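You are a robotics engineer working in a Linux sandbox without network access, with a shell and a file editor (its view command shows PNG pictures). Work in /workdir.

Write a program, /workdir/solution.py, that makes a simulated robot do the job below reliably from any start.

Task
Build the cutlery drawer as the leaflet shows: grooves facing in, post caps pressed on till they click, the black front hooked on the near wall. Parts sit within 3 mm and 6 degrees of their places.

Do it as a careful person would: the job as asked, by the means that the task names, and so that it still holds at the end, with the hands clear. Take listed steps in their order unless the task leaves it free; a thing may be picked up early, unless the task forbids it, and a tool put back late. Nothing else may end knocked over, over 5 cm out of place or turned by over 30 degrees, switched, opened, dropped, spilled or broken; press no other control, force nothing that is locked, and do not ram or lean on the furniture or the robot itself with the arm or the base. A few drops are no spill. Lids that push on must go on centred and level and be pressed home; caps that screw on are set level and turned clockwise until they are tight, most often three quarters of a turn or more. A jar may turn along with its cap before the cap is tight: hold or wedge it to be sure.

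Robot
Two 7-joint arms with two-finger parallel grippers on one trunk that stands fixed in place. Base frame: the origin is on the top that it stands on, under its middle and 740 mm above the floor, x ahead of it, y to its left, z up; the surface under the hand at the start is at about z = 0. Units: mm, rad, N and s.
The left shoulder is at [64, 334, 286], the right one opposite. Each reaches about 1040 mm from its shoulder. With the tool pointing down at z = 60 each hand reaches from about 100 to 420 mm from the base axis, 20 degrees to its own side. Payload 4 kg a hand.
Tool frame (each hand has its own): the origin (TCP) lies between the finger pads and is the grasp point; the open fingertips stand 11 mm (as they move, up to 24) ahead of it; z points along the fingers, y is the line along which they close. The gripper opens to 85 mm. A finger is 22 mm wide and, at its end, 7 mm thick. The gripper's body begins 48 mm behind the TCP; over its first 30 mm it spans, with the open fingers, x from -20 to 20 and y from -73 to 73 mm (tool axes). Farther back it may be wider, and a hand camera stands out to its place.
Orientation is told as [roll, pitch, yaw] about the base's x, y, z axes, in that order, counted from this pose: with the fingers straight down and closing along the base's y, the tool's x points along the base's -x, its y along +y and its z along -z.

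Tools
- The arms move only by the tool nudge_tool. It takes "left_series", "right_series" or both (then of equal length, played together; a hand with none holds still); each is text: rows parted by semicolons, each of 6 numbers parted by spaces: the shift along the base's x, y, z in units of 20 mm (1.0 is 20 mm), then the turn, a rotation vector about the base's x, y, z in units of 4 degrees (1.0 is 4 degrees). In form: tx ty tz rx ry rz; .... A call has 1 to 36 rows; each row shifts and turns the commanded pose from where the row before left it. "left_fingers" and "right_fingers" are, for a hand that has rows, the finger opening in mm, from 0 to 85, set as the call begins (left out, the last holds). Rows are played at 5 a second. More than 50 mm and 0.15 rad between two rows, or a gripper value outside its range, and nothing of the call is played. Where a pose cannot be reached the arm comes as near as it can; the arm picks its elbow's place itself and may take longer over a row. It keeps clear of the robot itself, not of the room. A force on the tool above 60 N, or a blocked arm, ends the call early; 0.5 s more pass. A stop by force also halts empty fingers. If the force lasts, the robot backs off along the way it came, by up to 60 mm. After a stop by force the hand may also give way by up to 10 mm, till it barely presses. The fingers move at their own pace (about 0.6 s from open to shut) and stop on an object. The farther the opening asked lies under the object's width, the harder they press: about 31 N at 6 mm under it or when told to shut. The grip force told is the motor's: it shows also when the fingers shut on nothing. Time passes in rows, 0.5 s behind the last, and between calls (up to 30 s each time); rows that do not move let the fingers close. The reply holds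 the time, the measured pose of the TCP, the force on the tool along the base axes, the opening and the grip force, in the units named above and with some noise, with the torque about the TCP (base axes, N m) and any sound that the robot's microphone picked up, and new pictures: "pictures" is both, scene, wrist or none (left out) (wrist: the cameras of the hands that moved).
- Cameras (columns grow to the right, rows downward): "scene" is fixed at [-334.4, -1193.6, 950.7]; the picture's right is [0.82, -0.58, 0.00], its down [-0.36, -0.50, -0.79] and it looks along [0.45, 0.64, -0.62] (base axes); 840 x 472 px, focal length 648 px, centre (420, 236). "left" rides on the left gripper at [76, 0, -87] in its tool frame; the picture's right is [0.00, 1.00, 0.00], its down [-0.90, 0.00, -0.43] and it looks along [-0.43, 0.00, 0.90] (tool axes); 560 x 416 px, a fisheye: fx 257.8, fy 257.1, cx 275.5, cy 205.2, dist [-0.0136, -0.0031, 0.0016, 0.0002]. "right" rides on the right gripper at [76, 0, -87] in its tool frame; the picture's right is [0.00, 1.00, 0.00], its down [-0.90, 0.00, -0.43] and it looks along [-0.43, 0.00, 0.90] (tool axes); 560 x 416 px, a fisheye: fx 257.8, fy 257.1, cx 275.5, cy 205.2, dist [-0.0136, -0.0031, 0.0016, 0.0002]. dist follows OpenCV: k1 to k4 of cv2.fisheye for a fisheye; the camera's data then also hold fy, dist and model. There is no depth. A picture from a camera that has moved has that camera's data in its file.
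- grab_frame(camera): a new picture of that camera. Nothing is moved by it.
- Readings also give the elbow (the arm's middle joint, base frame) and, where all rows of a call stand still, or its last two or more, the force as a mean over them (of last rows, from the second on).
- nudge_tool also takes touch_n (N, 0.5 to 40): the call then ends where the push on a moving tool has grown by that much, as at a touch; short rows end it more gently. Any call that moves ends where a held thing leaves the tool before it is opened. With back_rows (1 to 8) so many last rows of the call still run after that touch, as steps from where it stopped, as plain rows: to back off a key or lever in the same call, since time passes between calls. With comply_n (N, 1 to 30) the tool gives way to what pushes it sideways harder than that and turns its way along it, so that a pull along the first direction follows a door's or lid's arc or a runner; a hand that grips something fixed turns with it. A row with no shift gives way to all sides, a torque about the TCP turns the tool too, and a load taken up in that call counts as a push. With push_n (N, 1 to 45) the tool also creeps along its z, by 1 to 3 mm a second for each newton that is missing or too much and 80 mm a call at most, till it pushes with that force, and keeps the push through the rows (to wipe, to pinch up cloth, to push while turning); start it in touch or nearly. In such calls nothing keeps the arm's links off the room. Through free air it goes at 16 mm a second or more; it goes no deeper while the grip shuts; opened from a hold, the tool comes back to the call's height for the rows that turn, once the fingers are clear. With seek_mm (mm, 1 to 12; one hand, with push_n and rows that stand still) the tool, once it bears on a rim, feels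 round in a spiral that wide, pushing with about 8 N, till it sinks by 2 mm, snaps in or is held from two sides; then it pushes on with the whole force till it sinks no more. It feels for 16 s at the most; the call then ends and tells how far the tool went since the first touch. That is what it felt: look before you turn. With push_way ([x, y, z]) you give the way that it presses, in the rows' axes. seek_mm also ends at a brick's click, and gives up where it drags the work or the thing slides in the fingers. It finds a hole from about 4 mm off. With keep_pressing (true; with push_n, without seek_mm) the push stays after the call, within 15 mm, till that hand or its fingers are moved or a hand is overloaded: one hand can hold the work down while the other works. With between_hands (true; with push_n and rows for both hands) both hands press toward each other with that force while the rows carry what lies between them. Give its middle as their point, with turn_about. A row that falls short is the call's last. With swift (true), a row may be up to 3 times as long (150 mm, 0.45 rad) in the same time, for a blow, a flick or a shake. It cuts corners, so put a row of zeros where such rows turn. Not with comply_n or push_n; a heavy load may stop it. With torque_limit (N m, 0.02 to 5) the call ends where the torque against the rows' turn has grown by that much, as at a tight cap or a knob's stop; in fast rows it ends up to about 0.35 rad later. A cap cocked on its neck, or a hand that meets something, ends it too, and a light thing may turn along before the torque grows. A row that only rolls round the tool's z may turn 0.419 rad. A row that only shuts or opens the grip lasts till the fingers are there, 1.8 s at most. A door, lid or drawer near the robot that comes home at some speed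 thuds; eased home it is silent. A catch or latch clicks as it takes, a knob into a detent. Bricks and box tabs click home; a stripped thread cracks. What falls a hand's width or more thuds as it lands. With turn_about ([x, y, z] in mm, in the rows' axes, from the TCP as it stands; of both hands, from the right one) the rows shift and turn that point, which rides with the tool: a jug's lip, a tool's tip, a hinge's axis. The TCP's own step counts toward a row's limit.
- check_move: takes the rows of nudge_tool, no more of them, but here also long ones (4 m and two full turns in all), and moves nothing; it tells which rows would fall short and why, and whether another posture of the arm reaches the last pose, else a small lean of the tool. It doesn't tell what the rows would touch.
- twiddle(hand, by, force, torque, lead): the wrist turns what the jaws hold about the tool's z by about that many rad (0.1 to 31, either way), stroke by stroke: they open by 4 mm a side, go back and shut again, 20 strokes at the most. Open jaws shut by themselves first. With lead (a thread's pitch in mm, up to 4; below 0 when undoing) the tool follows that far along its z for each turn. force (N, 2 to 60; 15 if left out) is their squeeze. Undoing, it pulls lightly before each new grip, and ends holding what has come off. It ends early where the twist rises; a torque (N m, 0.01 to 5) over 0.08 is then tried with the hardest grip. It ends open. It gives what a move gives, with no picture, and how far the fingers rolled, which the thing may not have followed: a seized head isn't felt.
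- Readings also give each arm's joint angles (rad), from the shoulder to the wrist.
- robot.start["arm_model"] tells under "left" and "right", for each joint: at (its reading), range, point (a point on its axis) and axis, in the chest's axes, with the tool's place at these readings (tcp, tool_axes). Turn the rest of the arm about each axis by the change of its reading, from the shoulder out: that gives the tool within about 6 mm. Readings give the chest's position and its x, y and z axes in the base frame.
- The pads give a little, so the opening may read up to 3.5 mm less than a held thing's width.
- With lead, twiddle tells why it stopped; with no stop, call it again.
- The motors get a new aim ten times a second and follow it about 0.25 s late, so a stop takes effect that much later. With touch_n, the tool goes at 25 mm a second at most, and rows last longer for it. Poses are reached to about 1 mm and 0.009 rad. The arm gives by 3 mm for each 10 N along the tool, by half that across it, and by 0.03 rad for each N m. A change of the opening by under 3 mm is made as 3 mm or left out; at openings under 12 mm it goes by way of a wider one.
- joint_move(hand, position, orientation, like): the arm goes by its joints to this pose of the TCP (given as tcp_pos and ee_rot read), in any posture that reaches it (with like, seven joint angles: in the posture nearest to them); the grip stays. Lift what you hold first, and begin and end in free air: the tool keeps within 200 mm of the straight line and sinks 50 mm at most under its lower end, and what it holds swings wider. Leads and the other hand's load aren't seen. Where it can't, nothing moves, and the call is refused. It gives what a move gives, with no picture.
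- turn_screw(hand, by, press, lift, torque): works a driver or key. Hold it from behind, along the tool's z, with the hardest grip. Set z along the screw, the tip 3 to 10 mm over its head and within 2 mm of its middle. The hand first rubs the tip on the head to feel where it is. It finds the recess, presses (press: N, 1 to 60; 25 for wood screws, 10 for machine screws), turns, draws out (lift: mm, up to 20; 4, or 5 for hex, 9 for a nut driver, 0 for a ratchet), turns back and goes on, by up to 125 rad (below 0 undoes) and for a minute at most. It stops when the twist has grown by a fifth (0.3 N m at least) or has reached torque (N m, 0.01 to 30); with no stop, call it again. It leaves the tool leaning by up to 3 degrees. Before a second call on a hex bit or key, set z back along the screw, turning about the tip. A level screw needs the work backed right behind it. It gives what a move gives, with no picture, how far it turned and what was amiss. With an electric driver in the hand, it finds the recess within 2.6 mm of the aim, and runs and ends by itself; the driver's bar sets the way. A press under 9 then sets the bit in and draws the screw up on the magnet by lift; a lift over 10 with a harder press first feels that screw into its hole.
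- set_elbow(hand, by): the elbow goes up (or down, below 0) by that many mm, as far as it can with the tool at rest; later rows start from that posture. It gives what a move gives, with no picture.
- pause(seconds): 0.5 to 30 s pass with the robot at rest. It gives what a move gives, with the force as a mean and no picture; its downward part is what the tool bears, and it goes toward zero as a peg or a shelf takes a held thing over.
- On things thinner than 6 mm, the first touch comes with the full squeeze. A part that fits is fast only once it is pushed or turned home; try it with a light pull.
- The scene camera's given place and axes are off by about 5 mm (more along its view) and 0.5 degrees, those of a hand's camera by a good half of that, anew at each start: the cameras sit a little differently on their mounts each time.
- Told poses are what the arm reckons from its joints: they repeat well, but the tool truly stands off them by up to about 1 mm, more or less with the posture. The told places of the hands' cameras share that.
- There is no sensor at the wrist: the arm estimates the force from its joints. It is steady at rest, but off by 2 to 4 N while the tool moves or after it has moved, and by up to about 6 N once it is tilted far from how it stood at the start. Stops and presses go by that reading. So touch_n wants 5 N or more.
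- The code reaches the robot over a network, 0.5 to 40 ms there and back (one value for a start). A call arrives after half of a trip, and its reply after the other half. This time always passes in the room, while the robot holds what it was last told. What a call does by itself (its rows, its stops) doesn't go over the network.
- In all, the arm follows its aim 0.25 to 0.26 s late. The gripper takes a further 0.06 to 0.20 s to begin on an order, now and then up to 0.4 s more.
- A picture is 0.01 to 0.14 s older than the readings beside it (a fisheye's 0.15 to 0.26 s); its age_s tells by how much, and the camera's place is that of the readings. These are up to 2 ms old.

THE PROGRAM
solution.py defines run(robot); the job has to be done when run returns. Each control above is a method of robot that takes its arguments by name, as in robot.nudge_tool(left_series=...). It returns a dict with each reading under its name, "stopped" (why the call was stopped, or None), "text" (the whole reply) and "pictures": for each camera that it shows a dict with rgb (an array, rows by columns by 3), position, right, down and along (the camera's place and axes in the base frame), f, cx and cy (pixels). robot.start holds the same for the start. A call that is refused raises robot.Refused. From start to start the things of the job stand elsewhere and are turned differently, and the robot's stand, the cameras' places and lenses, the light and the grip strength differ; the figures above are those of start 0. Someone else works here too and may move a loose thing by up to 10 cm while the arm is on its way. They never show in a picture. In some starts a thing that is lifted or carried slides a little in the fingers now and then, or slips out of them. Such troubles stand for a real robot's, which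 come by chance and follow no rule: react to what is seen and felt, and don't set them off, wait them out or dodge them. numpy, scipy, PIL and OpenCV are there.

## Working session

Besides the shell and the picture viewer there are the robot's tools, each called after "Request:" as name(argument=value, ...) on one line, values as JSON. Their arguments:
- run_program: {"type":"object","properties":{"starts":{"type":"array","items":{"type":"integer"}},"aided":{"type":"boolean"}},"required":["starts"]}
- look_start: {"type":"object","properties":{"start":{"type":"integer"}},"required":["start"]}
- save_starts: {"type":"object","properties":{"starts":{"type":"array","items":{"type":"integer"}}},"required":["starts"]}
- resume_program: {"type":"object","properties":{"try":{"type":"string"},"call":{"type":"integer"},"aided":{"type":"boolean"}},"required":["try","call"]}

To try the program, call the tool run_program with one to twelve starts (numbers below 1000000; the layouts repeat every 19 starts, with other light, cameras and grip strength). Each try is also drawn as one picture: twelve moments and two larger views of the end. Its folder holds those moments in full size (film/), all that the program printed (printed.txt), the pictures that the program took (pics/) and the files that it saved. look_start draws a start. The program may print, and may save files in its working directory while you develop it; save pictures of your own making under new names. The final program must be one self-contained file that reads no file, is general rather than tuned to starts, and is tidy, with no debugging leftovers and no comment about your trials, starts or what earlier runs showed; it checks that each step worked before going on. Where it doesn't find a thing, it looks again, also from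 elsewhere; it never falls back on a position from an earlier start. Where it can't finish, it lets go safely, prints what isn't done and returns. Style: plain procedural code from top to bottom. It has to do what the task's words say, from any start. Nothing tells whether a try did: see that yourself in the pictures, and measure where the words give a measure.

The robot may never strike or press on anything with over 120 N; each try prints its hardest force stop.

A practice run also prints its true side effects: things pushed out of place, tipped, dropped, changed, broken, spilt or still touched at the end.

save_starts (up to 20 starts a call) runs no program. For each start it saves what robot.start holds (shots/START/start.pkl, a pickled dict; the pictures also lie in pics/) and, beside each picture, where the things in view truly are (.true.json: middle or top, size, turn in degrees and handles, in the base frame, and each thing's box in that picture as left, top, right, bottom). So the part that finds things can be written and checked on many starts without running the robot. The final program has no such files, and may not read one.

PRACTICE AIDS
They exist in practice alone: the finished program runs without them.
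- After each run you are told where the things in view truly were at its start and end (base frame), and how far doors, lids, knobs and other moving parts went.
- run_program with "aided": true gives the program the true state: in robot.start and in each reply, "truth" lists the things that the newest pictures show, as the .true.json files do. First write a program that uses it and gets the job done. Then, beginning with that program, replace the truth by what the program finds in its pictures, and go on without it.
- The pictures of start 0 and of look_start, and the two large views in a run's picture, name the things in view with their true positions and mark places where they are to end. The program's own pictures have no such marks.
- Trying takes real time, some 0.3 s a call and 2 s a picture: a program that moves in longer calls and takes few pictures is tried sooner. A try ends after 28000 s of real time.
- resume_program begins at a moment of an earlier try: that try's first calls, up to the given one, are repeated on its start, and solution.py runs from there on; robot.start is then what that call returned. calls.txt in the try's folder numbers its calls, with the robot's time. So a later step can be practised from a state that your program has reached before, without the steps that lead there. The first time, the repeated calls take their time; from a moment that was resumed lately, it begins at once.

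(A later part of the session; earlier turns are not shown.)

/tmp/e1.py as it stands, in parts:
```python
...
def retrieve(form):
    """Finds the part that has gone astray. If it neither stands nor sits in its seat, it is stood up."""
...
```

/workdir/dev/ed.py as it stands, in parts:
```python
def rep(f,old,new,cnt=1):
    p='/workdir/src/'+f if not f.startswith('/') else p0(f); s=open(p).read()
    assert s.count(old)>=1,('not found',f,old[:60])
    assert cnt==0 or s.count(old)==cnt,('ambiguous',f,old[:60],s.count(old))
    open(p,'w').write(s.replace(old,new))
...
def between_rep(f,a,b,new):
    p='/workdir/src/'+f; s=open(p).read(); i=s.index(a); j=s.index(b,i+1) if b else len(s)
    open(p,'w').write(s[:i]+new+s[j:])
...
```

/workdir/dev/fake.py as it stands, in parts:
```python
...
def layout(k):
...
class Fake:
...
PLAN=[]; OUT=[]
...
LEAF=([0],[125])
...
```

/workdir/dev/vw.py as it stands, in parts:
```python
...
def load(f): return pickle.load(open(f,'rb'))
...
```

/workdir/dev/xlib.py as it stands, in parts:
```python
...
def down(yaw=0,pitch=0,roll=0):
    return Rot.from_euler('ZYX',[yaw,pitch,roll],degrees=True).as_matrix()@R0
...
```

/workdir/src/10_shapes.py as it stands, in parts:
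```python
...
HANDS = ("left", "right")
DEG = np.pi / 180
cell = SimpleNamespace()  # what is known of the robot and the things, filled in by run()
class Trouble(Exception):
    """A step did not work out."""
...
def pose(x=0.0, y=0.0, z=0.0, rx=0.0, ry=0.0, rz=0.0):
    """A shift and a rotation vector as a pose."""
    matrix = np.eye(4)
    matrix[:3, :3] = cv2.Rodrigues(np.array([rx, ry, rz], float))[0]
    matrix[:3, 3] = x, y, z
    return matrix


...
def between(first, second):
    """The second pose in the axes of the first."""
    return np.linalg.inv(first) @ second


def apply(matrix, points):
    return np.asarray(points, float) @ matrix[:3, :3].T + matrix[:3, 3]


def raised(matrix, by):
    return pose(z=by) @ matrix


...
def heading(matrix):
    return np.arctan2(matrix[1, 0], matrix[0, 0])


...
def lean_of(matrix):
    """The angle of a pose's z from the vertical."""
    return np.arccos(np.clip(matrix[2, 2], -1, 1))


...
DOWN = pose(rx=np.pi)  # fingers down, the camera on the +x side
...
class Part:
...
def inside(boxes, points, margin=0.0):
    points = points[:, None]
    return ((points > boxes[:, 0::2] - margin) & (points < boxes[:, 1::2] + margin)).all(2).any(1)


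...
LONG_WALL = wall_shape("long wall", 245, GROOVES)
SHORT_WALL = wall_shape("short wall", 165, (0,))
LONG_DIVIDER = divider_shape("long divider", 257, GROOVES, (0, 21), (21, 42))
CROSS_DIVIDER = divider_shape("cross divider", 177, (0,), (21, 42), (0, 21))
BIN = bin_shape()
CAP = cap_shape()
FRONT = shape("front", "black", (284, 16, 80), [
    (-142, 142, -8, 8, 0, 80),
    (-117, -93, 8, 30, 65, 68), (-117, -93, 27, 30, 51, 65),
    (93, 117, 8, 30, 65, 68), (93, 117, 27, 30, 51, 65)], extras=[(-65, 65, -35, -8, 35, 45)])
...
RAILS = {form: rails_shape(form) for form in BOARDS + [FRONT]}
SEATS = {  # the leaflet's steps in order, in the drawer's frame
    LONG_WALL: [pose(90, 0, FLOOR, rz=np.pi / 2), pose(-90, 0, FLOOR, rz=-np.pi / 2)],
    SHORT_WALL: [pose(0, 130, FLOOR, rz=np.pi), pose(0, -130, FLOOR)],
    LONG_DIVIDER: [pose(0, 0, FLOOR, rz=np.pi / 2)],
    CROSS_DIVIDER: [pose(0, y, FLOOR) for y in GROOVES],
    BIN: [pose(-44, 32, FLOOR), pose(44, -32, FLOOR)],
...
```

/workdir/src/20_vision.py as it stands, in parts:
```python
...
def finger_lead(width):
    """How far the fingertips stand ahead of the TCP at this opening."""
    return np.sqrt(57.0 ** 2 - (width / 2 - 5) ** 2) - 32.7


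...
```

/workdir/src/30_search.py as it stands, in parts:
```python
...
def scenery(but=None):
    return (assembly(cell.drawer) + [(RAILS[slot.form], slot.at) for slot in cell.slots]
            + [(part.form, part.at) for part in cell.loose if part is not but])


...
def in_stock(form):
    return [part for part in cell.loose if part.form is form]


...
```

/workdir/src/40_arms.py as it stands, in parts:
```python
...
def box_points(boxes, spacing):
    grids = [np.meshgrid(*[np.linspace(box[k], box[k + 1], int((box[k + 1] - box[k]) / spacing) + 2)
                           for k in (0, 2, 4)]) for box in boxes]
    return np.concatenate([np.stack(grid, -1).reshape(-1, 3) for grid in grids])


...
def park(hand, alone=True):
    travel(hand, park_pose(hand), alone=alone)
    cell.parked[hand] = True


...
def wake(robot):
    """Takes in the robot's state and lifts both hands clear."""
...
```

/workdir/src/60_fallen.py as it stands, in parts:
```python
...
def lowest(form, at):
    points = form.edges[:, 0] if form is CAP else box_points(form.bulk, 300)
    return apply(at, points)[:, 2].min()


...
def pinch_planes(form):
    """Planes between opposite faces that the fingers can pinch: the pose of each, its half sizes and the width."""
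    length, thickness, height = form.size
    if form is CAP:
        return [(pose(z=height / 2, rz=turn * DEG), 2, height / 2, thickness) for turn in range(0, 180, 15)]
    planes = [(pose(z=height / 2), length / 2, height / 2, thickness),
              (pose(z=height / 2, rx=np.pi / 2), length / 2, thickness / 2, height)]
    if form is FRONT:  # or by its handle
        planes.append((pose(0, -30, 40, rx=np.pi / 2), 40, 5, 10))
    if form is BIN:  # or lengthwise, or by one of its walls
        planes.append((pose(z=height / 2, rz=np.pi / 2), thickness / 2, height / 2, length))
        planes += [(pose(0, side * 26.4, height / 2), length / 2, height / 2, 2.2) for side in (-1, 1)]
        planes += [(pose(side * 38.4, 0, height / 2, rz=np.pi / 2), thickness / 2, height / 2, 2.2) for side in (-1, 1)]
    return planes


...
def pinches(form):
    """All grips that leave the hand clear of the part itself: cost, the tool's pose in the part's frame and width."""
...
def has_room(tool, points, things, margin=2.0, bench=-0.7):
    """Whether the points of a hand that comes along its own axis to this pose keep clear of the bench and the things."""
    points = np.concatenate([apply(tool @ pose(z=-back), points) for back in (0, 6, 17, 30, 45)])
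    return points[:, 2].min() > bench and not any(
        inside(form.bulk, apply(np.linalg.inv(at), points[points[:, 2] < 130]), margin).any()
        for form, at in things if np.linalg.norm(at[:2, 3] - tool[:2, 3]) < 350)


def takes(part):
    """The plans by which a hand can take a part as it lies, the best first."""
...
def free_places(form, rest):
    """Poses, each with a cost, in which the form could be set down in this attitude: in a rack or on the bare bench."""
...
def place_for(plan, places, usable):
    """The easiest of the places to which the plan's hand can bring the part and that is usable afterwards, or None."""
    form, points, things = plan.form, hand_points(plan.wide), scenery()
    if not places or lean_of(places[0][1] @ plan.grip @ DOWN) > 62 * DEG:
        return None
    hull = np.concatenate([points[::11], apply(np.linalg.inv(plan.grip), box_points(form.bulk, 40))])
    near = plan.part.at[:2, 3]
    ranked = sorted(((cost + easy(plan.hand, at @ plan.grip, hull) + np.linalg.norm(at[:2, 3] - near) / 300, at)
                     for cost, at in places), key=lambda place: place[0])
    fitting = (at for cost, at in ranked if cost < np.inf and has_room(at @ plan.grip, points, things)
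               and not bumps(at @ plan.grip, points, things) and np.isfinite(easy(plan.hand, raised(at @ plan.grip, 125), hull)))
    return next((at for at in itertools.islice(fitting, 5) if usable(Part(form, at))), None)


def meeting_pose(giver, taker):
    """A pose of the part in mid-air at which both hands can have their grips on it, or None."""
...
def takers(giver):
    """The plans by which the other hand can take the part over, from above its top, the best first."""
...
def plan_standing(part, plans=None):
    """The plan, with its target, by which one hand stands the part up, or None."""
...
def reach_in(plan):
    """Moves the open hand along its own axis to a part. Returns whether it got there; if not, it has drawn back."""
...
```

```bash
cd /workdir && cat dev/rec.py dev/fake.py dev/ds.py dev/ed.py dev/sm.sh dev/lg.sh; ls runs | tr '\n' ' '
```

```text
# ======== development harness (not part of the final program) ========
import pickle as _pk, time as _tm, os as _os, re as _re, sys as _sys
_make_view = make_view
_N = [0]
def _load():
    l = getattr(cell, 'load', None)
    return l and {**vars(l), 'form': FORMS.index(l.form), 'part': l.part.at}
def _state():
    return dict(mount=dict(cell.mount), drawer=cell.drawer, white=dict(getattr(cell, 'white', {})), aim=dict(cell.aim), parked=dict(cell.parked),
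                built=[(FORMS.index(f), l) for f, l in getattr(cell, 'built', [])], loose=[(FORMS.index(p.form), p.at) for p in getattr(cell, 'loose', [])],
                slots=[(FORMS.index(p.form), p.at) for p in cell.slots], astray=cell.astray, leaflets=cell.leaflets, drawer_for=dict(cell.drawer_for), shoulder=cell.shoulder, twist_sign=cell.twist_sign, load=_load())
_TN = {'long wall': 'long drawer wall', 'short wall': 'short drawer wall', 'long divider': 'long divider', 'cross divider': 'cross divider', 'bin': 'drawer bin', 'post cap': 'post cap', 'front': 'hook-on drawer front'}
def make_view(hand, picture, tool, width):
    _N[0] += 1
    ok, png = cv2.imencode('.png', np.asarray(picture['rgb']))
    f = _sys._getframe(2)
    if f.f_back.f_code.co_name == 'look_about': f = f.f_back.f_back
    truth = cell.reading.get('truth')
    _pk.dump(dict(hand=hand, picture={**{k: v for k, v in picture.items() if k != 'rgb'}, 'png': png}, tool=tool, width=width,
                  mount=cell.mount[hand], drawer=cell.drawer, tag=f.f_code.co_name, t=cell.reading['time_s'], state=_state(), truth=truth), open('v%03d.pkl' % _N[0], 'wb'))
    note_ = ''
    l = getattr(cell, 'load', None)
    if truth and l:
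        c = apply(tool @ l.held, (0, 0, l.form.size[2] / 2))
        near = [t for t in truth if t.get('name') == _TN[l.form.name] and 'centre' in t]
        if near:
            t = min(near, key=lambda t: np.linalg.norm(np.array(t['centre']) - c))
            note_ = 'true-est %s tilt %s foot %s' % (np.round((np.array(t['centre']) - c) @ (tool @ l.held)[:3, :3], 1), t.get('tilt'), t.get('foot_top_z'))
    log('  view', _N[0], f.f_code.co_name, note_)
    v = _make_view(hand, picture, tool, width); v.n = _N[0]
    return v
_LOG = open('log.txt', 'w')
def log(*a): print(*a, file=_LOG); _LOG.flush()
def trace(*a): log('#', *[round(float(x), 2) if isinstance(x, (float, np.floating)) else x for x in a])
np.set_printoptions(suppress=True, linewidth=200)
_play = play
def play(hand, poses, fingers=None, **options):
    want = poses[-1]
    r = _play(hand, poses, fingers, **options)
    m = measured(hand); R = cell.reading
    extra = [l for l in R['text'].split('\n') if l.strip() and not l.startswith(('left', 'right', 'time', 'chest', 'truth'))]
    log('  %5.1f' % R['time_s'], hand[0], len(poses), 'to', np.round(want[:3, 3], 1), 'err', np.round(m[:3, 3] - want[:3, 3], 1), np.round(unpose(m @ np.linalg.inv(want))[3:] / DEG, 1),
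        'F', R[hand + '_ft_force'], 'M', R[hand + '_moment'], 'w', R[hand + '_width'], 'E', int(np.linalg.norm(np.array(R[hand + '_elbow']) - posture(hand, m)[0])), options or '', [e.split('; the commanded')[0][:200] for e in extra[:6]] or '')
    return r
_fit_part = fit_part
def fit_part(form):
    log('=====', len(cell.built), form.name, cell.reading['time_s'], 'cpu', round(_tm.process_time()))
    _pk.dump(_state(), open('s%02d.pkl' % len(cell.built), 'wb'))
    return _fit_part(form)
# kinematic stub: checks planning and routes on all layouts
exec(open('/workdir/dev/ds.py').read())
import json
def trace(*a):
    if a[0]=='TROUBLE': OUT.append('!!%s'%a[1])
def layout(k):
    th={}
    for f in glob.glob(f'/workdir/shots/{k}/pics/*.true.json'):
        for t in json.load(open(f))['things']: th[t['name'],tuple(t['centre'])]=t
    for run in RUNS:
        if run.endswith('start%d'%k):
            for t in truth(run)['things']:
                if not any(n==t['name'] and np.linalg.norm(np.subtract(c,t['centre']))<110*(n in('long drawer wall',))*0+5 for n,c in th) and t['name'] in('post cap','drawer bin'): th[t['name'],tuple(t['centre'])]=t
    D=(340,-280) if k in (0,2,3,7,8,15,18) else (340,220) if k==5 else (390,170)
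    things=[(FORM[t['name']],true_pose(t)) for t in th.values() if t['name'] in FORM and t['name'] in('post cap','drawer bin')]
    P=pose(*D)
    things+=[(LONG_WALL,P@pose(x,325,4,rz=np.pi/2)) for x in(-50,5)]+[(LONG_DIVIDER,P@pose(60,325,4,rz=np.pi/2)),(FRONT,P@pose(-131.5,325,4,rz=-np.pi/2))]
    things+=[(SHORT_WALL,P@pose(-80,y,4)) for y in(-200,-244)]+[(CROSS_DIVIDER,P@pose(-80,y,4)) for y in(-288,-332,-376)]
    return P,things
class Fake:
    Refused=RuntimeError
    def __init__(s,k):
        s.start=pickle.load(open(f'/workdir/shots/{k}/start.pkl','rb')); s.r={a:b for a,b in s.start.items() if a!='pictures'}; s.rows=0
    def set_elbow(s,hand,by): s.r[hand+'_elbow']=posture(hand,measured(hand))[0]; return {**s.r,'stopped':None}
    def nudge_tool(s,**o):
        for h in HANDS:
            if h+'_series' not in o: continue
            T=measured(h); j=s.r[h+'_joint angles'][6]*cell.twist_sign[h]; tw=posture(h,T)[3]
            j=tw+2*np.pi*np.round((j-tw)/2/np.pi)
            for row in o[h+'_series'].split(';'):
                v=np.array(row.split(),float); s.rows+=1
                assert np.linalg.norm(v[:3])*20<=50 and np.linalg.norm(v[3:])*4*DEG<=0.15,row
                T[:3,3]+=v[:3]*20; T[:3,:3]=pose(0,0,0,*(v[3:]*4*DEG))[:3,:3]@T[:3,:3]
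                t2=posture(h,T)[3]; j+=wrap(t2-tw); tw=t2
                if abs(j)>3.03: OUT.append('!!twist%.2f'%j)
            s.r[h+'_tcp_pos']=T[:3,3]; s.r[h+'_ee_rot']=Rotation.from_matrix(T[:3,:3]@np.diag([-1,1,-1])).as_euler('xyz')
            s.r[h+'_elbow']=posture(h,T)[0]; s.r[h+'_joint angles']=[0]*6+[j*cell.twist_sign[h]]; s.rows+=2.5
            if h+'_fingers' in o:
                w=o[h+'_fingers']; s.r[h+'_width']=max(w,PLAN[0].width) if PLAN else w
        return {**s.r,'stopped':None,'text':'snap','pictures':{}}
PLAN=[]; OUT=[]
_pick=pick_up
def pick_up(load):
    PLAN[:]=[load]; g=load.grip
    OUT.append('%s%s%d'%(load.hand[0],'p' if load.width<3 else '',round(np.arccos(-g[2,2])/DEG))); _pick(load)
def look(hand): return SimpleNamespace(hand=hand,tool=measured(hand))
def find_near(part,view): return True
def sight_load(load,view): pass
def sag(load,view): return 0.0
def sight_drawer(view,others): return assembly(cell.drawer)
def seen_seated(view,form,seat): return True
def spot_drawer(view): return 1,WORLD[0]
def calibrate(hand,views): cell.drawer_for[hand]=cell.drawer
def leaflet_edge(views): return LEAF
def take_stock(views,origin,extent): cell.loose=[Part(f,a) for f,a in WORLD[1]] if not cell.built else cell.loose
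LEAF=([0],[125])
def simulate(k,world=None):
    global WORLD
    WORLD=list(world or layout(k)); OUT.clear(); PLAN.clear()
    things=WORLD[1]
    for f,n,xy in((CAP,4,[(-170,-60),(-170,0),(-170,60),(-170,110)]),(BIN,2,[(50,-300),(50,-400)])):
        for p in xy[sum(g is f for g,_ in things):]: things.append((f,WORLD[0]@pose(*p))); OUT.append('+')
    r=Fake(k); t0=time.time(); run(r); print(k,' '.join(OUT),'| t %d cpu %d'%(r.rows/5,time.time()-t0),flush=True)
if __name__=='__main__':
    for k in map(int,sys.argv[1:]): simulate(k)
# offline dataset access
import sys,pickle,glob,os,time
sys.path.insert(0,'/workdir/dev')
for f in sorted(glob.glob('/workdir/src/[1-9]*.py')): exec(compile(open(f).read(),f,'exec'))
from vw import save,up,grid,gam
cell.drawer_for={}; cell.mount={h:np.eye(4) for h in HANDS}; cell.drawer=None; cell.shunned=[]; cell.slots=[]
def loadv(f,mount=None):
    d=pickle.load(open(f,'rb')); p=dict(d['picture']); p['rgb']=cv2.imdecode(p['png'],cv2.IMREAD_COLOR)
    if mount=='saved': cell.mount[d['hand']]=d['mount']
    v=make_view(d['hand'],p,d['tool'],d['width']); v.tag=d['tag']; v.u8=p['rgb']; v.file=f; v.d=d; v.n=int(f[-7:-4]); return v
def views(run,mount=None): return [loadv(f,mount) for f in sorted(glob.glob(f'/workdir/runs/{run}/v[0-9]*.pkl'))]
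def truth(run): return pickle.load(open(f'/workdir/runs/{run}/truth.pkl','rb'))
RUNS=['007_start0','007_start5']+['009_start%d'%k for k in (1,2,4,7,12,15,16,17)]
FORM={'long drawer wall':LONG_WALL,'short drawer wall':SHORT_WALL,'long divider':LONG_DIVIDER,'cross divider':CROSS_DIVIDER,'drawer bin':BIN,'post cap':CAP,'hook-on drawer front':FRONT}
def true_pose(t):
    f=FORM[t['name']]; c=t['centre']; z=t['foot_top_z'][0]; y=t['yaw']*DEG
    if f is BIN: return pose(c[0],c[1],z,rz=y+np.pi/2)
    if f is FRONT: return pose(c[0],c[1],z,rz=y)@pose(0,2.5)
    if f in (LONG_WALL,SHORT_WALL): return pose(c[0],c[1],z,rz=y+np.pi)
    return pose(c[0],c[1],z,rz=y)
def true_things(run):
    T=truth(run); out=[]
    for t in T['things']:
        if t['name'] in FORM:
            p=true_pose(t)
            if not any(f is FORM[t['name']] and np.linalg.norm(q[:3,3]-p[:3,3])<5 for f,q in out): out.append((FORM[t['name']],p))
    return T['D'],out
def calviews(run):
    M=pickle.load(open('/workdir/dev/mounts.pkl','rb'))
    for h in HANDS: cell.mount[h]=M[run,h]
    return views(run)
def draw(v,things,s=2,crop=None,g=0.7,others=None):
    im=gam(up(v.u8,s),g).copy()
    for f,at in things:
        e=edges_in_view(v,f,at,[o for o in (things if others is None else others) if o[1] is not at])
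        for u in project(v,apply(at,e[:,0])): cv2.circle(im,(int(round((u[0]+.5)*s-.5)),int(round((u[1]+.5)*s-.5))),0 if s<3 else 1,(255,0,255),-1)
    if crop: im=im[crop[1]*s:crop[3]*s,crop[0]*s:crop[2]*s]
    return im
def setwhite(V,D):
    cell.white={}
    for h in HANDS:
        v=[v for v in V if v.hand==h and v.tag=='cal'][0]
        P=apply(D,box_points([(-70,70,-110,110,12.2,12.3)],10)); ok=visible(v,P)
        cell.white[h]=np.median(sample(v.rgb,project(v,P[ok])),0)
WANT=[LONG_WALL]*2+[SHORT_WALL]*2+[LONG_DIVIDER]+[CROSS_DIVIDER]*3+[BIN]*2+[CAP]*4+[FRONT]
np.set_printoptions(suppress=True, linewidth=200)
def trace(*a): print('#',*[round(float(x), 2) if isinstance(x, (float, np.floating)) else x for x in a])
def restore(s):
    for k,v in s.items(): setattr(cell,k,v)
    cell.built=[(FORMS[i],l) for i,l in s['built']]; cell.loose=[Part(FORMS[i],a) for i,a in s['loose']]
    cell.slots=[Part(FORMS[i],a) for i,a in s.get('slots',[])]; cell.searched=[]
    cell.load=s.get('load') and SimpleNamespace(**{**s['load'],'form':FORMS[s['load']['form']]})
def getv(run,n):
    v=loadv(f'/workdir/runs/{run}/v%03d.pkl'%n,'saved'); restore(v.d['state']); return v
def surveyviews(run):
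    restore(pickle.load(open(f'/workdir/runs/{run}/s00.pkl','rb')))
    return [v for v in (loadv(f) for f in sorted(glob.glob(f'/workdir/runs/{run}/v[0-9]*.pkl'))[:19]) if v.tag=='look_over' and not v.d['state']['loose']]
def allviews(runs,pred):
    for run in runs:
        for f in sorted(glob.glob(f'/workdir/runs/{run}/v[0-9]*.pkl')):
            d=pickle.load(open(f,'rb'))
            if pred(d): yield run,getv(run,int(f[-7:-4]))
def loadform(d): return (d['state'].get('load') or {}).get('form')
TN={v:k for k,v in FORM.items()}
def true_of(v,form,at):
    c=apply(at,(0,0,form.size[2]/2)); T=[t for t in v.d['truth'] if t['name']==TN[form]]
    return min(T,key=lambda t:np.linalg.norm(t['centre']-c)) if T else None
R15=['015_start%d'%k for k in (19,20,24,34,21,23,27,25)]
R13=['012_start0','012_start1','013_start0','013_start1','013_start5','013_start15']
def index(runs):
    out=[]
    for run in runs:
        p=f'/workdir/runs/{run}/index.pkl'
        if not os.path.exists(p):
            L=[]
            for f in sorted(glob.glob(f'/workdir/runs/{run}/v[0-9]*.pkl')):
                d=pickle.load(open(f,'rb')); L.append((int(f[-7:-4]),d['tag'],loadform(d),len(d['state']['built']),bool(d.get('truth')),d['tool'][2,3]))
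            pickle.dump(L,open(p,'wb'))
        out+=[(run,*r) for r in pickle.load(open(p,'rb'))]
    return out
def rep(f,old,new,cnt=1):
    p='/workdir/src/'+f if not f.startswith('/') else p0(f); s=open(p).read()
    assert s.count(old)>=1,('not found',f,old[:60])
    assert cnt==0 or s.count(old)==cnt,('ambiguous',f,old[:60],s.count(old))
    open(p,'w').write(s.replace(old,new))
def p0(f): return f
def between_rep(f,a,b,new):
    p='/workdir/src/'+f; s=open(p).read(); i=s.index(a); j=s.index(b,i+1) if b else len(s)
    open(p,'w').write(s[:i]+new+s[j:])
S,V,F,A,T='10_shapes.py','20_vision.py','30_search.py','40_arms.py','50_steps.py'
#!/bin/bash
# compact summary: one line per part
for r in "$@"; do echo "--- $r"; python - "$r" <<'PY'
import sys,re
out=''
for l in open('/workdir/runs/%s/log.txt'%sys.argv[1]):
    l=re.sub(r'\s+',' ',l.strip()).replace('[ ','[').replace(' ]',']')
    if l.startswith('====='): out+='\n'+' '.join(l.split()[1:-2])+':'
    elif l.startswith('# shift'): out+=' sh'+l[8:]
    elif l.startswith('# sag'): out+=' sag'+l[6:]
    elif l.startswith('# pushed'): out+=' F'+l[9:].split(']')[0]+']'
    elif l.startswith('# lowered'):
        w=l.split()
        if w[2]=='0' or w[4]=='True': out+=' z%s:%.1f'%(w[2],float(w[3]))
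    elif l.startswith('# pressed'): out+=' p'+l[10:]
    elif l.startswith('# built'):
        m=re.findall(r'-?\d+\.?\d*',l); out+=' B(%s %s %s|%s|%s)'%(m[0],m[1],m[2],m[4],m[7])
    elif l.startswith('# TROUBLE') or l.startswith('# LOST') or l.startswith('# !'): out+=' <<'+l[2:].replace('TROUBLE ','')+'>>'
print(out)
PY
done
#!/bin/bash
# usage: lg.sh run [from-regex]
sed -n "/${2:-=====}/,\$p" /workdir/runs/$1/log.txt | cut -c1-${3:-230}
002_start1 003_start0 004_start3 005_start3 006_start1 007_start0 007_start5 008_start1 009_start1 009_start12 009_start15 009_start16 009_start17 009_start2 009_start4 009_start7 010_start0 010_start1 010_start16 011_start0 011_start1 011_start16 012_start0 012_start1 013_start0 013_start1 013_start15 013_start5 014_start15 015_start19 015_start20 015_start21 015_start23 015_start24 015_start25 015_start27 015_start34 016_start40 016_start41 016_start42 016_start43 016_start44 016_start45 016_start46 016_start47 016_start48 016_start49 016_start50 016_start51 
```

```bash
cd /workdir && cat > dev/rs.py <<'EOF'
# rescue planner on synthetic poses, kinematic stub
import sys
ARGS=sys.argv[1:]; sys.argv=sys.argv[:1]
src=open('/workdir/dev/fake.py').read().replace("if __name__=='__main__':","if False:")
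exec(src)
SHORT={'lw':LONG_WALL,'sw':SHORT_WALL,'ld':LONG_DIVIDER,'cd':CROSS_DIVIDER,'b':BIN,'pc':CAP,'f':FRONT}
def trace(*a):
    if a[0]=='TROUBLE': OUT.append('!!%s'%a[1])
_close=close_on
def close_on(load):
    PLAN[:]=[load]; OUT.append('[%s w%g lean%d]'%(load.hand[0],load.width,lean_of(load.part.at@load.grip@DOWN)/DEG)); _close(load)
def setup(k,form):
    global WORLD
    WORLD=list(layout(k)); things=WORLD[1]
    for f,n,xy in((CAP,4,[(-170,-60),(-170,0),(-170,60),(-170,110)]),(BIN,2,[(50,-300),(50,-400)])):
        for p in xy[sum(g is f for g,_ in things):]: things.append((f,WORLD[0]@pose(*p)))
    r=Fake(k); wake(r); cell.drawer=WORLD[0]; cell.drawer_for={h:cell.drawer for h in HANDS}; cell.leaflets=LEAF
    cell.loose=[Part(f,a) for f,a in things]; cell.slots=[p for p in cell.loose if p.form in RAILS]
    cell.parked=dict.fromkeys(HANDS,False)
    for h in HANDS: park(h,alone=False)
    for f in SEATS:
        if f is form: break
        for s in SEATS[f]: cell.built.append((f,s))
        cell.loose=[p for p in cell.loose if p.form is not f]
    return r
def rest_pose(form,rot,xy,yaw):
    """lets the part sink on to what is there"""
    at=pose(*xy,150,rz=yaw)@rot@pose(z=-form.size[2]/2)
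    pts=form.edges[:,0] if form is CAP else box_points(form.bulk,4)
    z=lowest(form,at)
    things=scenery()
    while z>0.01:
        t=raised(at,-min(1,z)); P=apply(t,pts)
        if P[:,2].min()<95 and any(inside(f.bulk,apply(np.linalg.inv(a),P)).any() for f,a in things if np.linalg.norm(a[:2,3]-at[:2,3])<330): break
        at=t; z-=min(1,z)
    return at
def case(k,name,rotname,seed):
    form=SHORT[name]; r=setup(k,form); rng=np.random.default_rng(seed)
    part=in_stock(form)[rng.integers(len(in_stock(form)))]; cell.loose.remove(part)
    f=rng.uniform(0,0.6); xy=part.at[:2,3]*(1-f)+f*cell.drawer[:2,3]+rng.normal(0,25,2)
    rot={'flat':pose(rx=np.pi/2),'flat2':pose(rx=-np.pi/2),'lean':pose(rx=0.8),'lean2':pose(rx=-0.8),'upside':pose(rx=np.pi),'end':pose(ry=np.pi/2),
         'hooks':pose(rx=-67*DEG),'handle':pose(rx=53*DEG),'up':pose()}[rotname]
    yaw=heading(part.at)+rng.normal(0,0.25) if form in RAILS else rng.uniform(0,6.3)
    at=rest_pose(form,rot,xy,yaw); OUT.clear(); PLAN.clear()
    global locate
    locate=lambda form,place: Part(form,at)
    cell.astray=at[:3,3]; t0=time.process_time(); rows=r.rows
    try:
        retrieve(form); ok='ok'
    except Trouble as e: ok='FAIL %s'%e
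    c=apply(between(cell.drawer,at),(0,0,form.size[2]/2))
    print(k,name,rotname,seed,np.round(c),'low %.0f'%lowest(form,at),' '.join(OUT),ok,'->',None if cell.astray is None else np.round(cell.astray-cell.drawer[:3,3]),'cpu %.1f'%(time.process_time()-t0),'t %d'%((r.rows-rows)/5),flush=True)
if __name__=='__main__':
    for a in ARGS:
        name,rot,n=a.split(':')
        for seed in range(*map(int,n.split('-'))) : case((0,1,5,4,2,6)[seed%6],name,rot,seed)
EOF
OMP_NUM_THREADS=1 timeout 550 python dev/rs.py lw:flat:3 sw:lean:2 b:flat:2 pc:flat:2 2>&1 | tail -30
```

```text
0 lw flat 0 [ 20. 275.  51.] low 46 [l w60 lean0] [r w10 lean45] ok -> [  5. 325.   4.] cpu 3.7 t 60
1 lw flat 1 [-13. 107.  17.] low 12 [l w60 lean0] [r w10 lean45] ok -> [-50. 325.   4.] cpu 2.1 t 59
5 lw flat 2 [ -6. 206.  69.] low 64 [l w60 lean15] [r w10 lean51] ok -> [-250.  -80.    0.] cpu 2.0 t 54
0 sw lean 0 [ -51. -202.   84.] low 60 [r w10 lean45] ok -> [ -80. -244.    4.] cpu 2.2 t 30
1 sw lean 1 [ -26. -119.   97.] low 73 [r w10 lean45] ok -> [ -80. -200.    4.] cpu 1.4 t 31
0 b flat 0 [  -4. -395.   42.] low 14 [r w79 lean30] ok -> [  80. -480.    0.] cpu 2.3 t 25
1 b flat 1 [ -42. -235.   42.] low 14 [l w56 lean14] [r w55 lean48] ok -> [  80. -240.    0.] cpu 2.2 t 52
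0 pc flat 0 [-139. -116.   12.] low 0  FAIL no hand can stand the fallen post cap up -> [-132. -113.   12.] cpu 1.2 t 0
1 pc flat 1 [-79. -12.  84.] low 72 [l w24 lean0] ok -> [-190. -120.   12.] cpu 7.9 t 24
```

```bash
cd /workdir && cat > /tmp/t1.py <<'EOF'
import sys; sys.argv=['x']
exec(open('/workdir/dev/rs.py').read().replace("if __name__=='__main__':","if False:"))
r=setup(0,CAP); part=in_stock(CAP)[0]; cell.loose.remove(part)
at=rest_pose(CAP,pose(rx=np.pi/2),cell.drawer[:2,3]+(-200,-116),0.3)
P=pinches(CAP); print(len(P))
for c,g,w in P[:400]:
    if abs(g[2,1])<0.01 and abs(g[0,1])>0.99: print(round(c,2),np.round(apply(g,(0,0,finger_lead(24))),1),np.round(g[:3,2],2),np.round(g[:3,0],2))
pl=list(itertools.islice(takes(Part(CAP,at)),150)); print(len(pl))
for p in pl[:30]: print(round(p.cost,2),p.hand,np.round(p.grip[2,2],2),round(lean_of(at@p.grip@DOWN)/DEG),np.round(apply(at@p.grip,(0,0,finger_lead(24))),1))
EOF
OMP_NUM_THREADS=1 python /tmp/t1.py 2>&1 | tail -120 | cut -c1-100 | awk 'NR%3==0 || NR>88'
```

```text
0.0 [ 0.  0. -7.] [-0.  0. -1.] [-0. -1.  0.]
0.0 [ 0.   3.7 -6.3] [ 0.    0.26 -0.97] [0.   0.97 0.26]
0.0 [-0.  -3.7 -6.3] [-0.   -0.26 -0.97] [-0.   -0.97  0.26]
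0.0 [-0.  -3.7 21.3] [ 0.   -0.26  0.97] [-0.   -0.97 -0.26]
0.88 [ 0.  0. -0.] [-0.  0. -1.] [-0. -1.  0.]
0.88 [-0.  -5.5 -2. ] [ 0.   -0.5  -0.87] [ 0.    0.87 -0.5 ]
0.88 [-0.  -8.6 -1.1] [-0.   -0.71 -0.71] [-0.   -0.71  0.71]
0.88 [ -0.  -12.5   4.2] [ 0.   -0.97 -0.26] [ 0.    0.26 -0.97]
0.88 [ -0.  -13.    7.5] [-0. -1. -0.] [-0. -0.  1.]
0.88 [ -0.  -11.   13.8] [ 0.   -0.87  0.5 ] [-0.   -0.5  -0.87]
0.88 [-0.  -8.6 16.1] [-0.   -0.71  0.71] [-0.    0.71  0.71]
0.88 [-0.  -1.9 14.5] [ 0.   -0.26  0.97] [-0.   -0.97 -0.26]
0.88 [ 0. -0. 15.] [-0. -0.  1.] [-0.  1.  0.]
0.88 [ 0.   5.5 17. ] [0.   0.5  0.87] [-0.   -0.87  0.5 ]
0.88 [ 0.   8.6 16.1] [-0.    0.71  0.71] [-0.    0.71 -0.71]
0.88 [ 0.  12.5 10.8] [0.   0.97 0.26] [-0.   -0.26  0.97]
0.88 [ 0.  13.   7.5] [-0.  1.  0.] [-0.  0. -1.]
0.88 [ 0.  11.   1.2] [ 0.    0.87 -0.5 ] [0.   0.5  0.87]
0.88 [ 0.   8.6 -1.1] [-0.    0.71 -0.71] [-0.   -0.71 -0.71]
0.88 [0.  1.9 0.5] [ 0.    0.26 -0.97] [0.   0.97 0.26]
3.37 right -0.5 30 [ 139.1 -393.     6.4]
```

```bash
cd /workdir && python - <<'EOF'
exec(open('dev/ed.py').read())
R='60_fallen.py'
rep(R,"return [(pose(z=height / 2, rz=turn * DEG), 2, height / 2, thickness)","return [(pose(z=height / 2, rz=turn * DEG), 4, height / 2, thickness)")
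rep(R,"has_room(at @ plan.grip, points, things)\n","has_room(at @ plan.grip, points, things, bench=-3)\n")
EOF
(OMP_NUM_THREADS=1 timeout 550 python dev/rs.py pc:flat:8 pc:upside:8 b:flat:6 b:end:6 b:upside:6 b:lean:4 > /tmp/a.txt 2>&1 &
OMP_NUM_THREADS=1 timeout 550 python dev/rs.py f:flat:4 f:flat2:4 f:hooks:6 f:handle:6 cd:flat:6 ld:flat:6 sw:flat:6 cd:lean:3 cd:upside:3 > /tmp/b.txt 2>&1; wait); cat /tmp/a.txt /tmp/b.txt
```

```text
0 pc flat 0 [-139. -116.   12.] low 0  FAIL no hand can stand the fallen post cap up -> [-132. -113.   12.] cpu 1.5 t 0
1 pc flat 1 [-79. -12.  84.] low 72 [l w24 lean30] ok -> [  80. -280.    0.] cpu 4.2 t 21
5 pc flat 2 [-181.  -96.   12.] low 0 [r w24 lean15] ok -> [  50. -200.   12.] cpu 21.9 t 23
4 pc flat 3 [-192.  -48.   12.] low 0 [l w24 lean30] ok -> [  80. -280.    0.] cpu 2.5 t 23
2 pc flat 4 [-110.   27.   23.] low 11  FAIL no hand can stand the fallen post cap up -> [-105.   21.   23.] cpu 1.1 t 0
6 pc flat 5 [-73.  47.  78.] low 66 [l w24 lean33] ok -> [  80. -360.    0.] cpu 3.6 t 23
0 pc flat 6 [-201.   10.   12.] low 0 [r w24 lean33] ok -> [-10. 440.  12.] cpu 3.9 t 25
1 pc flat 7 [-84. -22.  84.] low 72 [l w24 lean30] ok -> [  80. -280.    0.] cpu 3.0 t 21
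0 pc upside 0 [-139. -116.    8.] low -0  FAIL no hand can stand the fallen post cap up -> [-139. -116.   15.] cpu 3.8 t 0
1 pc upside 1 [-79. -12.  80.] low 72  FAIL no hand can stand the fallen post cap up -> [-79. -12.  88.] cpu 1.7 t 0
5 pc upside 2 [-181.  -96.    8.] low 0  FAIL no hand can stand the fallen post cap up -> [-181.  -96.   15.] cpu 2.8 t 0
4 pc upside 3 [-192.  -48.    8.] low -0  FAIL no hand can stand the fallen post cap up -> [-192.  -48.   15.] cpu 2.5 t 0
2 pc upside 4 [-110.   27.   20.] low 12  FAIL no hand can stand the fallen post cap up -> [-110.   27.   28.] cpu 1.6 t 0
6 pc upside 5 [-73.  47.  76.] low 68  FAIL no hand can stand the fallen post cap up -> [-73.  47.  84.] cpu 1.8 t 0
0 pc upside 6 [-201.   10.    8.] low 0 [r w24 lean45] ok -> [ 50. 480.  12.] cpu 3.6 t 27
1 pc upside 7 [-84. -22.  80.] low 72  FAIL no hand can stand the fallen post cap up -> [-84. -22.  88.] cpu 1.6 t 0
0 b flat 0 [  -4. -395.   42.] low 14 [r w79 lean30] ok -> [  80. -480.    0.] cpu 2.6 t 25
1 b flat 1 [ -42. -235.   42.] low 14 [l w56 lean14] [r w55 lean48] ok -> [  80. -240.    0.] cpu 2.4 t 52
5 b flat 2 [  51. -352.   28.] low 0 [r w79 lean30] ok -> [  50. -360.    0.] cpu 1.3 t 29
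4 b flat 3 [-193. -341.   28.] low 0 [l w79 lean30] ok -> [-220. -440.    0.] cpu 1.2 t 24
2 b flat 4 [  83. -294.   28.] low 0 [r w79 lean30] ok -> [  80. -520.    0.] cpu 1.5 t 25
6 b flat 5 [  27. -124.  100.] low 72 [l w56 lean14] [r w55 lean48] ok -> [  80. -240.    0.] cpu 1.8 t 55
0 b end 0 [  -4. -395.   54.] low 14 [r w55 lean30] ok -> [  50. -480.    0.] cpu 1.1 t 21
1 b end 1 [ -42. -235.   54.] low 14 [r w55 lean30] ok -> [  80. -280.    0.] cpu 1.6 t 27
5 b end 2 [  51. -352.   40.] low 0 [l w55 lean30] ok -> [  50. -480.    0.] cpu 1.3 t 32
4 b end 3 [-193. -341.   40.] low 0 [l w55 lean30] ok -> [ -70. -520.    0.] cpu 1.3 t 25
2 b end 4 [  83. -294.   40.] low 0 [r w55 lean30] ok -> [  80. -360.    0.] cpu 1.8 t 25
6 b end 5 [  27. -124.  112.] low 72 [l w55 lean30] ok -> [  80. -240.    0.] cpu 1.1 t 25
0 b upside 0 [  -4. -395.   42.] low 14  FAIL no hand can stand the fallen bin up -> [  -4. -395.   70.] cpu 1.0 t 0
1 b upside 1 [ -42. -235.   42.] low 14  FAIL no hand can stand the fallen bin up -> [ -42. -235.   70.] cpu 1.7 t 0
5 b upside 2 [  51. -352.   28.] low 0  FAIL no hand can stand the fallen bin up -> [  51. -352.   56.] cpu 1.4 t 0
4 b upside 3 [-193. -341.   28.] low 0  FAIL no hand can stand the fallen bin up -> [-193. -341.   56.] cpu 1.4 t 0
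2 b upside 4 [  83. -294.   28.] low 0  FAIL no hand can stand the fallen bin up -> [  83. -294.   56.] cpu 1.5 t 0
6 b upside 5 [  27. -124.  100.] low 72  FAIL no hand can stand the fallen bin up -> [  27. -124.  128.] cpu 0.9 t 0
0 b lean 0 [  -4. -395.   51.] low 12 [r w55 lean45] ok -> [  50. -440.    0.] cpu 1.4 t 21
1 b lean 1 [ -42. -235.   54.] low 15 [l w79 lean0] ok -> [  80. -280.    0.] cpu 4.9 t 23
5 b lean 2 [  51. -352.   39.] low 0 [l w55 lean45] ok -> [  80. -360.    0.] cpu 1.8 t 26
4 b lean 3 [-193. -341.   39.] low 0 [r w55 lean45] ok -> [-220. -240.    0.] cpu 1.7 t 21
0 f flat 0 [-85. 217.  95.] low 60 [r w80 lean0] [l w16 lean48] ok -> [-132.  325.    4.] cpu 3.0 t 61
1 f flat 1 [-71. 233.  95.] low 60 [l w80 lean0] [r w16 lean45] ok -> [-132.  325.    4.] cpu 1.6 t 50
5 f flat 2 [-124.  264.   49.] low 14 [l w80 lean14] [r w16 lean46] ok -> [  80. -360.    0.] cpu 1.3 t 44
4 f flat 3 [-189.  319.   49.] low 14 [l w80 lean14] [r w16 lean46] ok -> [-280.    0.    0.] cpu 1.3 t 38
0 f flat2 0 [-85. 217.  95.] low 65 [l w10 lean15] [r w16 lean43] ok -> [-132.  325.    4.] cpu 1.5 t 69
1 f flat2 1 [-71. 233. 117.] low 87 [l w10 lean14] [r w16 lean43] ok -> [-190.    0.    0.] cpu 1.4 t 43
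5 f flat2 2 [-124.  264.   30.] low 0 [l w10 lean14] [r w16 lean43] ok -> [  80. -360.    0.] cpu 1.8 t 49
4 f flat2 3 [-189.  319.   30.] low 0 [l w10 lean14] [r w16 lean43] ok -> [-190.    0.    0.] cpu 1.5 t 47
0 f hooks 0 [-85. 217. 105.] low 82 [l w10 lean37] [r w16 lean45] ok -> [-132.  325.    4.] cpu 2.9 t 75
1 f hooks 1 [-71. 233. 111.] low 88 [l w10 lean27] [r w16 lean43] ok -> [-190.    0.    0.] cpu 2.3 t 43
5 f hooks 2 [-124.  264.   37.] low 14 [l w10 lean27] [r w16 lean43] ok -> [  80. -360.    0.] cpu 4.4 t 49
4 f hooks 3 [-189.  319.   23.] low -0 [l w10 lean37] [r w16 lean45] ok -> [-250. -240.    0.] cpu 2.7 t 46
2 f hooks 4 [-61. 183. 110.] low 87 [r w10 lean27] [l w16 lean46] ok -> [-100.  200.    0.] cpu 1.7 t 47
6 f hooks 5 [-101.  162.   97.] low 74 [l w10 lean49] [r w16 lean48] ok -> [-190.    0.    0.] cpu 3.2 t 48
0 f handle 0 [-85. 217. 103.] low 72 [l w80 lean37] [r w16 lean44] ok -> [-132.  325.    4.] cpu 1.8 t 52
1 f handle 1 [-71. 233. 116.] low 85 [l w16 lean58] ok -> [-40. 480.   0.] cpu 1.1 t 29
5 f handle 2 [-124.  264.   45.] low 14 [l w16 lean52] ok -> [-132.  325.    4.] cpu 2.0 t 38
4 f handle 3 [-189.  319.   45.] low 14 [l w16 lean54] ok -> [-132.  325.    4.] cpu 1.5 t 46
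2 f handle 4 [-61. 183. 112.] low 81 [l w80 lean37] [r w16 lean44] ok -> [-132.  325.    4.] cpu 1.8 t 52
6 f handle 5 [-101.  162.  111.] low 80 [l w80 lean37] [r w16 lean45] ok -> [-132.  325.    4.] cpu 1.8 t 50
0 cd flat 0 [ -51. -313.   59.] low 56 [r w42 lean0] [l w6 lean48] ok -> [-280.  200.    0.] cpu 2.1 t 47
1 cd flat 1 [ -26. -175.   75.] low 72 [l w42 lean14] [r w6 lean48] ok -> [ -80. -332.    4.] cpu 2.4 t 62
5 cd flat 2 [ -76. -370.   49.] low 46 [l w42 lean0] [r w6 lean45] ok -> [ -80. -376.    4.] cpu 1.6 t 61
4 cd flat 3 [ -58. -337.   49.] low 46 [l w42 lean0] [r w6 lean48] ok -> [  50. -440.    0.] cpu 1.9 t 49
2 cd flat 4 [ -14. -244.   17.] low 14 [r w42 lean0] [l w6 lean48] ok -> [-250.  160.    0.] cpu 0.9 t 45
6 cd flat 5 [ -47. -183.   17.] low 14 [r w42 lean30] [l w6 lean48] ok -> [ -80. -376.    4.] cpu 1.7 t 63
0 ld flat 0 [ 34. 217.  75.] low 72 [l w42 lean0] [r w6 lean48] ok -> [ 60. 325.   4.] cpu 2.6 t 55
1 ld flat 1 [ 62. 233.  75.] low 72 [l w42 lean0] [r w6 lean48] ok -> [-280.  -80.    0.] cpu 1.7 t 49
5 ld flat 2 [ 38. 264.  17.] low 14 [l w42 lean0] [r w6 lean45] ok -> [ -40. -480.    0.] cpu 1.5 t 38
4 ld flat 3 [ -7. 319.  17.] low 14 [l w42 lean0] [r w6 lean48] ok -> [-280.  -80.    0.] cpu 1.9 t 50
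2 ld flat 4 [ 22. 183.  75.] low 72 [l w42 lean0] [r w6 lean48] ok -> [ 60. 325.   4.] cpu 1.9 t 55
6 ld flat 5 [ -2. 162.  75.] low 72 [l w42 lean0] [r w6 lean48] ok -> [-280.    0.    0.] cpu 1.9 t 47
0 sw flat 0 [ -51. -202.   69.] low 64 [r w60 lean15] [l w10 lean51] ok -> [-280.  160.    0.] cpu 2.2 t 55
1 sw flat 1 [ -26. -119.   85.] low 80 [l w60 lean14] [r w10 lean48] ok -> [ -80. -200.    4.] cpu 1.8 t 62
5 sw flat 2 [ -76. -261.   69.] low 64 [l w60 lean15] [r w10 lean51] ok -> [ -80. -244.    4.] cpu 2.3 t 68
4 sw flat 3 [ -58. -224.   69.] low 64 [l w60 lean15] [r w10 lean48] ok -> [ -80. -244.    4.] cpu 2.1 t 54
2 sw flat 4 [ -14. -153.   85.] low 80 [r w60 lean15] [l w10 lean51] ok -> [-280.  160.    0.] cpu 1.5 t 55
6 sw flat 5 [ -47. -115.   85.] low 80 [l w60 lean14] [r w10 lean48] ok -> [ -80. -244.    4.] cpu 1.8 t 62
0 cd lean 0 [ -51. -313.   63.] low 46 [r w6 lean45] ok -> [ -80. -376.    4.] cpu 2.5 t 30
1 cd lean 1 [ -26. -175.   31.] low 14 [r w6 lean47] ok -> [ -80. -332.    4.] cpu 4.6 t 31
5 cd lean 2 [ -76. -370.   63.] low 46 [r w6 lean45] ok -> [ -10. -480.    0.] cpu 2.5 t 20
0 cd upside 0 [ -51. -313.   35.] low 14  FAIL no hand can stand the fallen cross divider up -> [ -51. -313.   56.] cpu 1.3 t 0
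1 cd upside 1 [ -26. -175.   35.] low 14  FAIL no hand can stand the fallen cross divider up -> [ -26. -175.   56.] cpu 2.0 t 0
5 cd upside 2 [ -76. -370.   67.] low 46  FAIL no hand can stand the fallen cross divider up -> [ -76. -370.   88.] cpu 0.9 t 0
```

```bash
cd /workdir && python - <<'EOF'
exec(open('dev/ed.py').read())
R='60_fallen.py'
between_rep(R,"def plan_standing(part","def reach_in(plan)",'''def plan_standing(part, plans=None):
    """The plan, with its target, by which one hand stands the part up, or None."""
    places = free_places(part.form, np.eye(4))
    for plan in itertools.islice((plan for plan in plans or takes(part) if plan.grip[2, 2] < -0.47), 8):
        plan.target = place_for(plan, places, can_be_fitted)
        if plan.target is not None:
            return plan
    return None


def side_rests(plans):
    """For each plan, the attitudes on its side in which that grip can lay a bin or a cap down."""
    for plan, side in itertools.product(plans, (1, -1)):
        rest, across = np.eye(4), plan.grip[:3, 1]
        rest[:3, :3] = (0, 0, side), across, np.cross((0, 0, side), across)
        if plan.form in (BIN, CAP) and abs(across[2]) < 0.1 and lean_of(rest @ plan.grip @ DOWN) < 50 * DEG:
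            yield plan, rest


def plan_rescue(part):
    """Plans for one hand, or for one and then the other: to stand the part up, or else to lay it on its side for that."""
    form, plans = part.form, list(itertools.islice(takes(part), 400))
    direct = plan_standing(part, plans) if plans else None
    if direct:
        return [direct]
    for giver in plans[:25] * (form is not CAP):
        for taker in itertools.islice(takers(giver), 4):
            giver.target = meeting_pose(giver, taker)
            if giver.target is not None and plan_standing(part, [taker]):
                return [giver, taker]
    for plan, rest in itertools.islice(side_rests(plans), 8):
        plan.target = place_for(plan, free_places(form, rest), plan_standing)
        if plan.target is not None:
            return [plan]
    raise Trouble("no hand can stand the fallen %s up" % form.name)


''')
EOF
(OMP_NUM_THREADS=1 timeout 550 python dev/rs.py pc:flat:18 b:upside:6 > /tmp/a.txt 2>&1 &
OMP_NUM_THREADS=1 timeout 550 python dev/rs.py pc:upside:18 > /tmp/b.txt 2>&1; wait); cat /tmp/a.txt /tmp/b.txt
```

```text
0 pc flat 0 [-139. -116.   12.] low 0  FAIL no hand can stand the fallen post cap up -> [-132. -113.   12.] cpu 1.5 t 0
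1 pc flat 1 [-79. -12.  84.] low 72 [l w24 lean30] ok -> [  80. -280.    0.] cpu 4.0 t 21
5 pc flat 2 [-181.  -96.   12.] low 0 [r w24 lean15] ok -> [  50. -200.   12.] cpu 22.1 t 23
4 pc flat 3 [-192.  -48.   12.] low 0 [l w24 lean30] ok -> [  80. -280.    0.] cpu 2.4 t 23
2 pc flat 4 [-110.   27.   23.] low 11  FAIL no hand can stand the fallen post cap up -> [-105.   21.   23.] cpu 1.0 t 0
6 pc flat 5 [-73.  47.  78.] low 66 [l w24 lean33] ok -> [  80. -360.    0.] cpu 3.5 t 23
0 pc flat 6 [-201.   10.   12.] low 0 [r w24 lean33] ok -> [-10. 440.  12.] cpu 3.8 t 25
1 pc flat 7 [-84. -22.  84.] low 72 [l w24 lean30] ok -> [  80. -280.    0.] cpu 2.9 t 21
5 pc flat 8 [-94. -15.  84.] low 72 [l w24 lean30] ok -> [  20. -520.    0.] cpu 2.3 t 24
4 pc flat 9 [-210.   59.   12.] low 0 [r w24 lean0] ok -> [-160.    0.   12.] cpu 23.2 t 22
2 pc flat 10 [-154.  -62.   12.] low 0  FAIL no hand can stand the fallen post cap up -> [-154.  -69.   12.] cpu 0.6 t 0
6 pc flat 11 [-85.  66.  84.] low 72 [l w24 lean0] ok -> [-10. 200.  12.] cpu 4.4 t 21
0 pc flat 12 [-73.  53.  79.] low 67 [l w24 lean30] FAIL the left hand finds no clear way -> [-79.  49.  79.] cpu 3.5 t 12
1 pc flat 13 [-57.   2.  80.] low 68 [l w24 lean30] ok -> [  80. -280.    0.] cpu 4.2 t 23
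5 pc flat 14 [-154.  -20.   27.] low 15 [l w24 lean21] ok -> [  50. -200.   12.] cpu 7.4 t 27
4 pc flat 15 [-156.  -43.   12.] low 0 [r w24 lean33] FAIL the right hand finds no clear way -> [-153.  -50.   12.] cpu 2.0 t 13
2 pc flat 16 [-136.   37.   12.] low 0  FAIL no hand can stand the fallen post cap up -> [-131.   32.   12.] cpu 0.7 t 0
6 pc flat 17 [-130.   32.   12.] low 0 [r w24 lean0] ok -> [-160.    0.   12.] cpu 4.5 t 26
0 b upside 0 [  -4. -395.   42.] low 14 [r w79 lean45] ok -> [  50. -520.   28.] cpu 5.7 t 22
1 b upside 1 [ -42. -235.   42.] low 14 [r w55 lean44] ok -> [  50. -240.   40.] cpu 5.3 t 22
5 b upside 2 [  51. -352.   28.] low 0 [l w55 lean45] ok -> [  50. -440.   40.] cpu 3.6 t 25
4 b upside 3 [-193. -341.   28.] low 0 [l w55 lean45] ok -> [-190. -480.   40.] cpu 5.1 t 25
2 b upside 4 [  83. -294.   28.] low 0 [r w55 lean45] ok -> [  50. -520.   40.] cpu 5.8 t 21
6 b upside 5 [  27. -124.  100.] low 72 [l w55 lean44] ok -> [  80. -360.   40.] cpu 11.4 t 26
0 pc upside 0 [-139. -116.    8.] low -0  FAIL no hand can stand the fallen post cap up -> [-139. -116.   15.] cpu 4.9 t 0
1 pc upside 1 [-79. -12.  80.] low 72 [l w24 lean45] ok -> [  50. -320.   12.] cpu 8.4 t 22
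5 pc upside 2 [-181.  -96.    8.] low 0 [l w24 lean45] ok -> [  50. -400.   12.] cpu 7.0 t 24
4 pc upside 3 [-192.  -48.    8.] low -0 [l w24 lean45] ok -> [  50. -320.   12.] cpu 8.6 t 24
2 pc upside 4 [-110.   27.   20.] low 12  FAIL no hand can stand the fallen post cap up -> [-110.   27.   28.] cpu 1.6 t 0
6 pc upside 5 [-73.  47.  76.] low 68 [l w24 lean45] ok -> [  50. -320.   12.] cpu 8.1 t 24
0 pc upside 6 [-201.   10.    8.] low 0 [r w24 lean45] ok -> [ 50. 480.  12.] cpu 3.3 t 27
1 pc upside 7 [-84. -22.  80.] low 72 [l w24 lean44] ok -> [  50. -320.   12.] cpu 7.7 t 23
5 pc upside 8 [-94. -15.  80.] low 72 [l w24 lean45] ok -> [  50. -400.   12.] cpu 6.6 t 24
4 pc upside 9 [-210.   59.    8.] low -0 [l w24 lean44] ok -> [  50. -320.   12.] cpu 7.3 t 23
2 pc upside 10 [-154.  -62.    8.] low 0  FAIL no hand can stand the fallen post cap up -> [-154.  -62.   15.] cpu 1.1 t 0
6 pc upside 11 [-85.  66.  80.] low 72 [l w24 lean45] ok -> [  50. -320.   12.] cpu 8.1 t 23
0 pc upside 12 [-73.  53.  76.] low 68 [r w24 lean45] ok -> [ 50. 480.  12.] cpu 4.7 t 22
1 pc upside 13 [-57.   2.  76.] low 68 [l w24 lean45] ok -> [  50. -320.   12.] cpu 9.3 t 22
5 pc upside 14 [-154.  -20.   23.] low 15 [r w24 lean44] ok -> [-280.  -40.   12.] cpu 4.4 t 35
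4 pc upside 15 [-156.  -43.    8.] low -0 [l w24 lean45] ok -> [  50. -320.   12.] cpu 8.5 t 24
2 pc upside 16 [-136.   37.    8.] low -0  FAIL no hand can stand the fallen post cap up -> [-136.   37.   15.] cpu 1.6 t 0
6 pc upside 17 [-130.   32.    8.] low -0  FAIL no hand can stand the fallen post cap up -> [-130.   32.   15.] cpu 2.2 t 0
```

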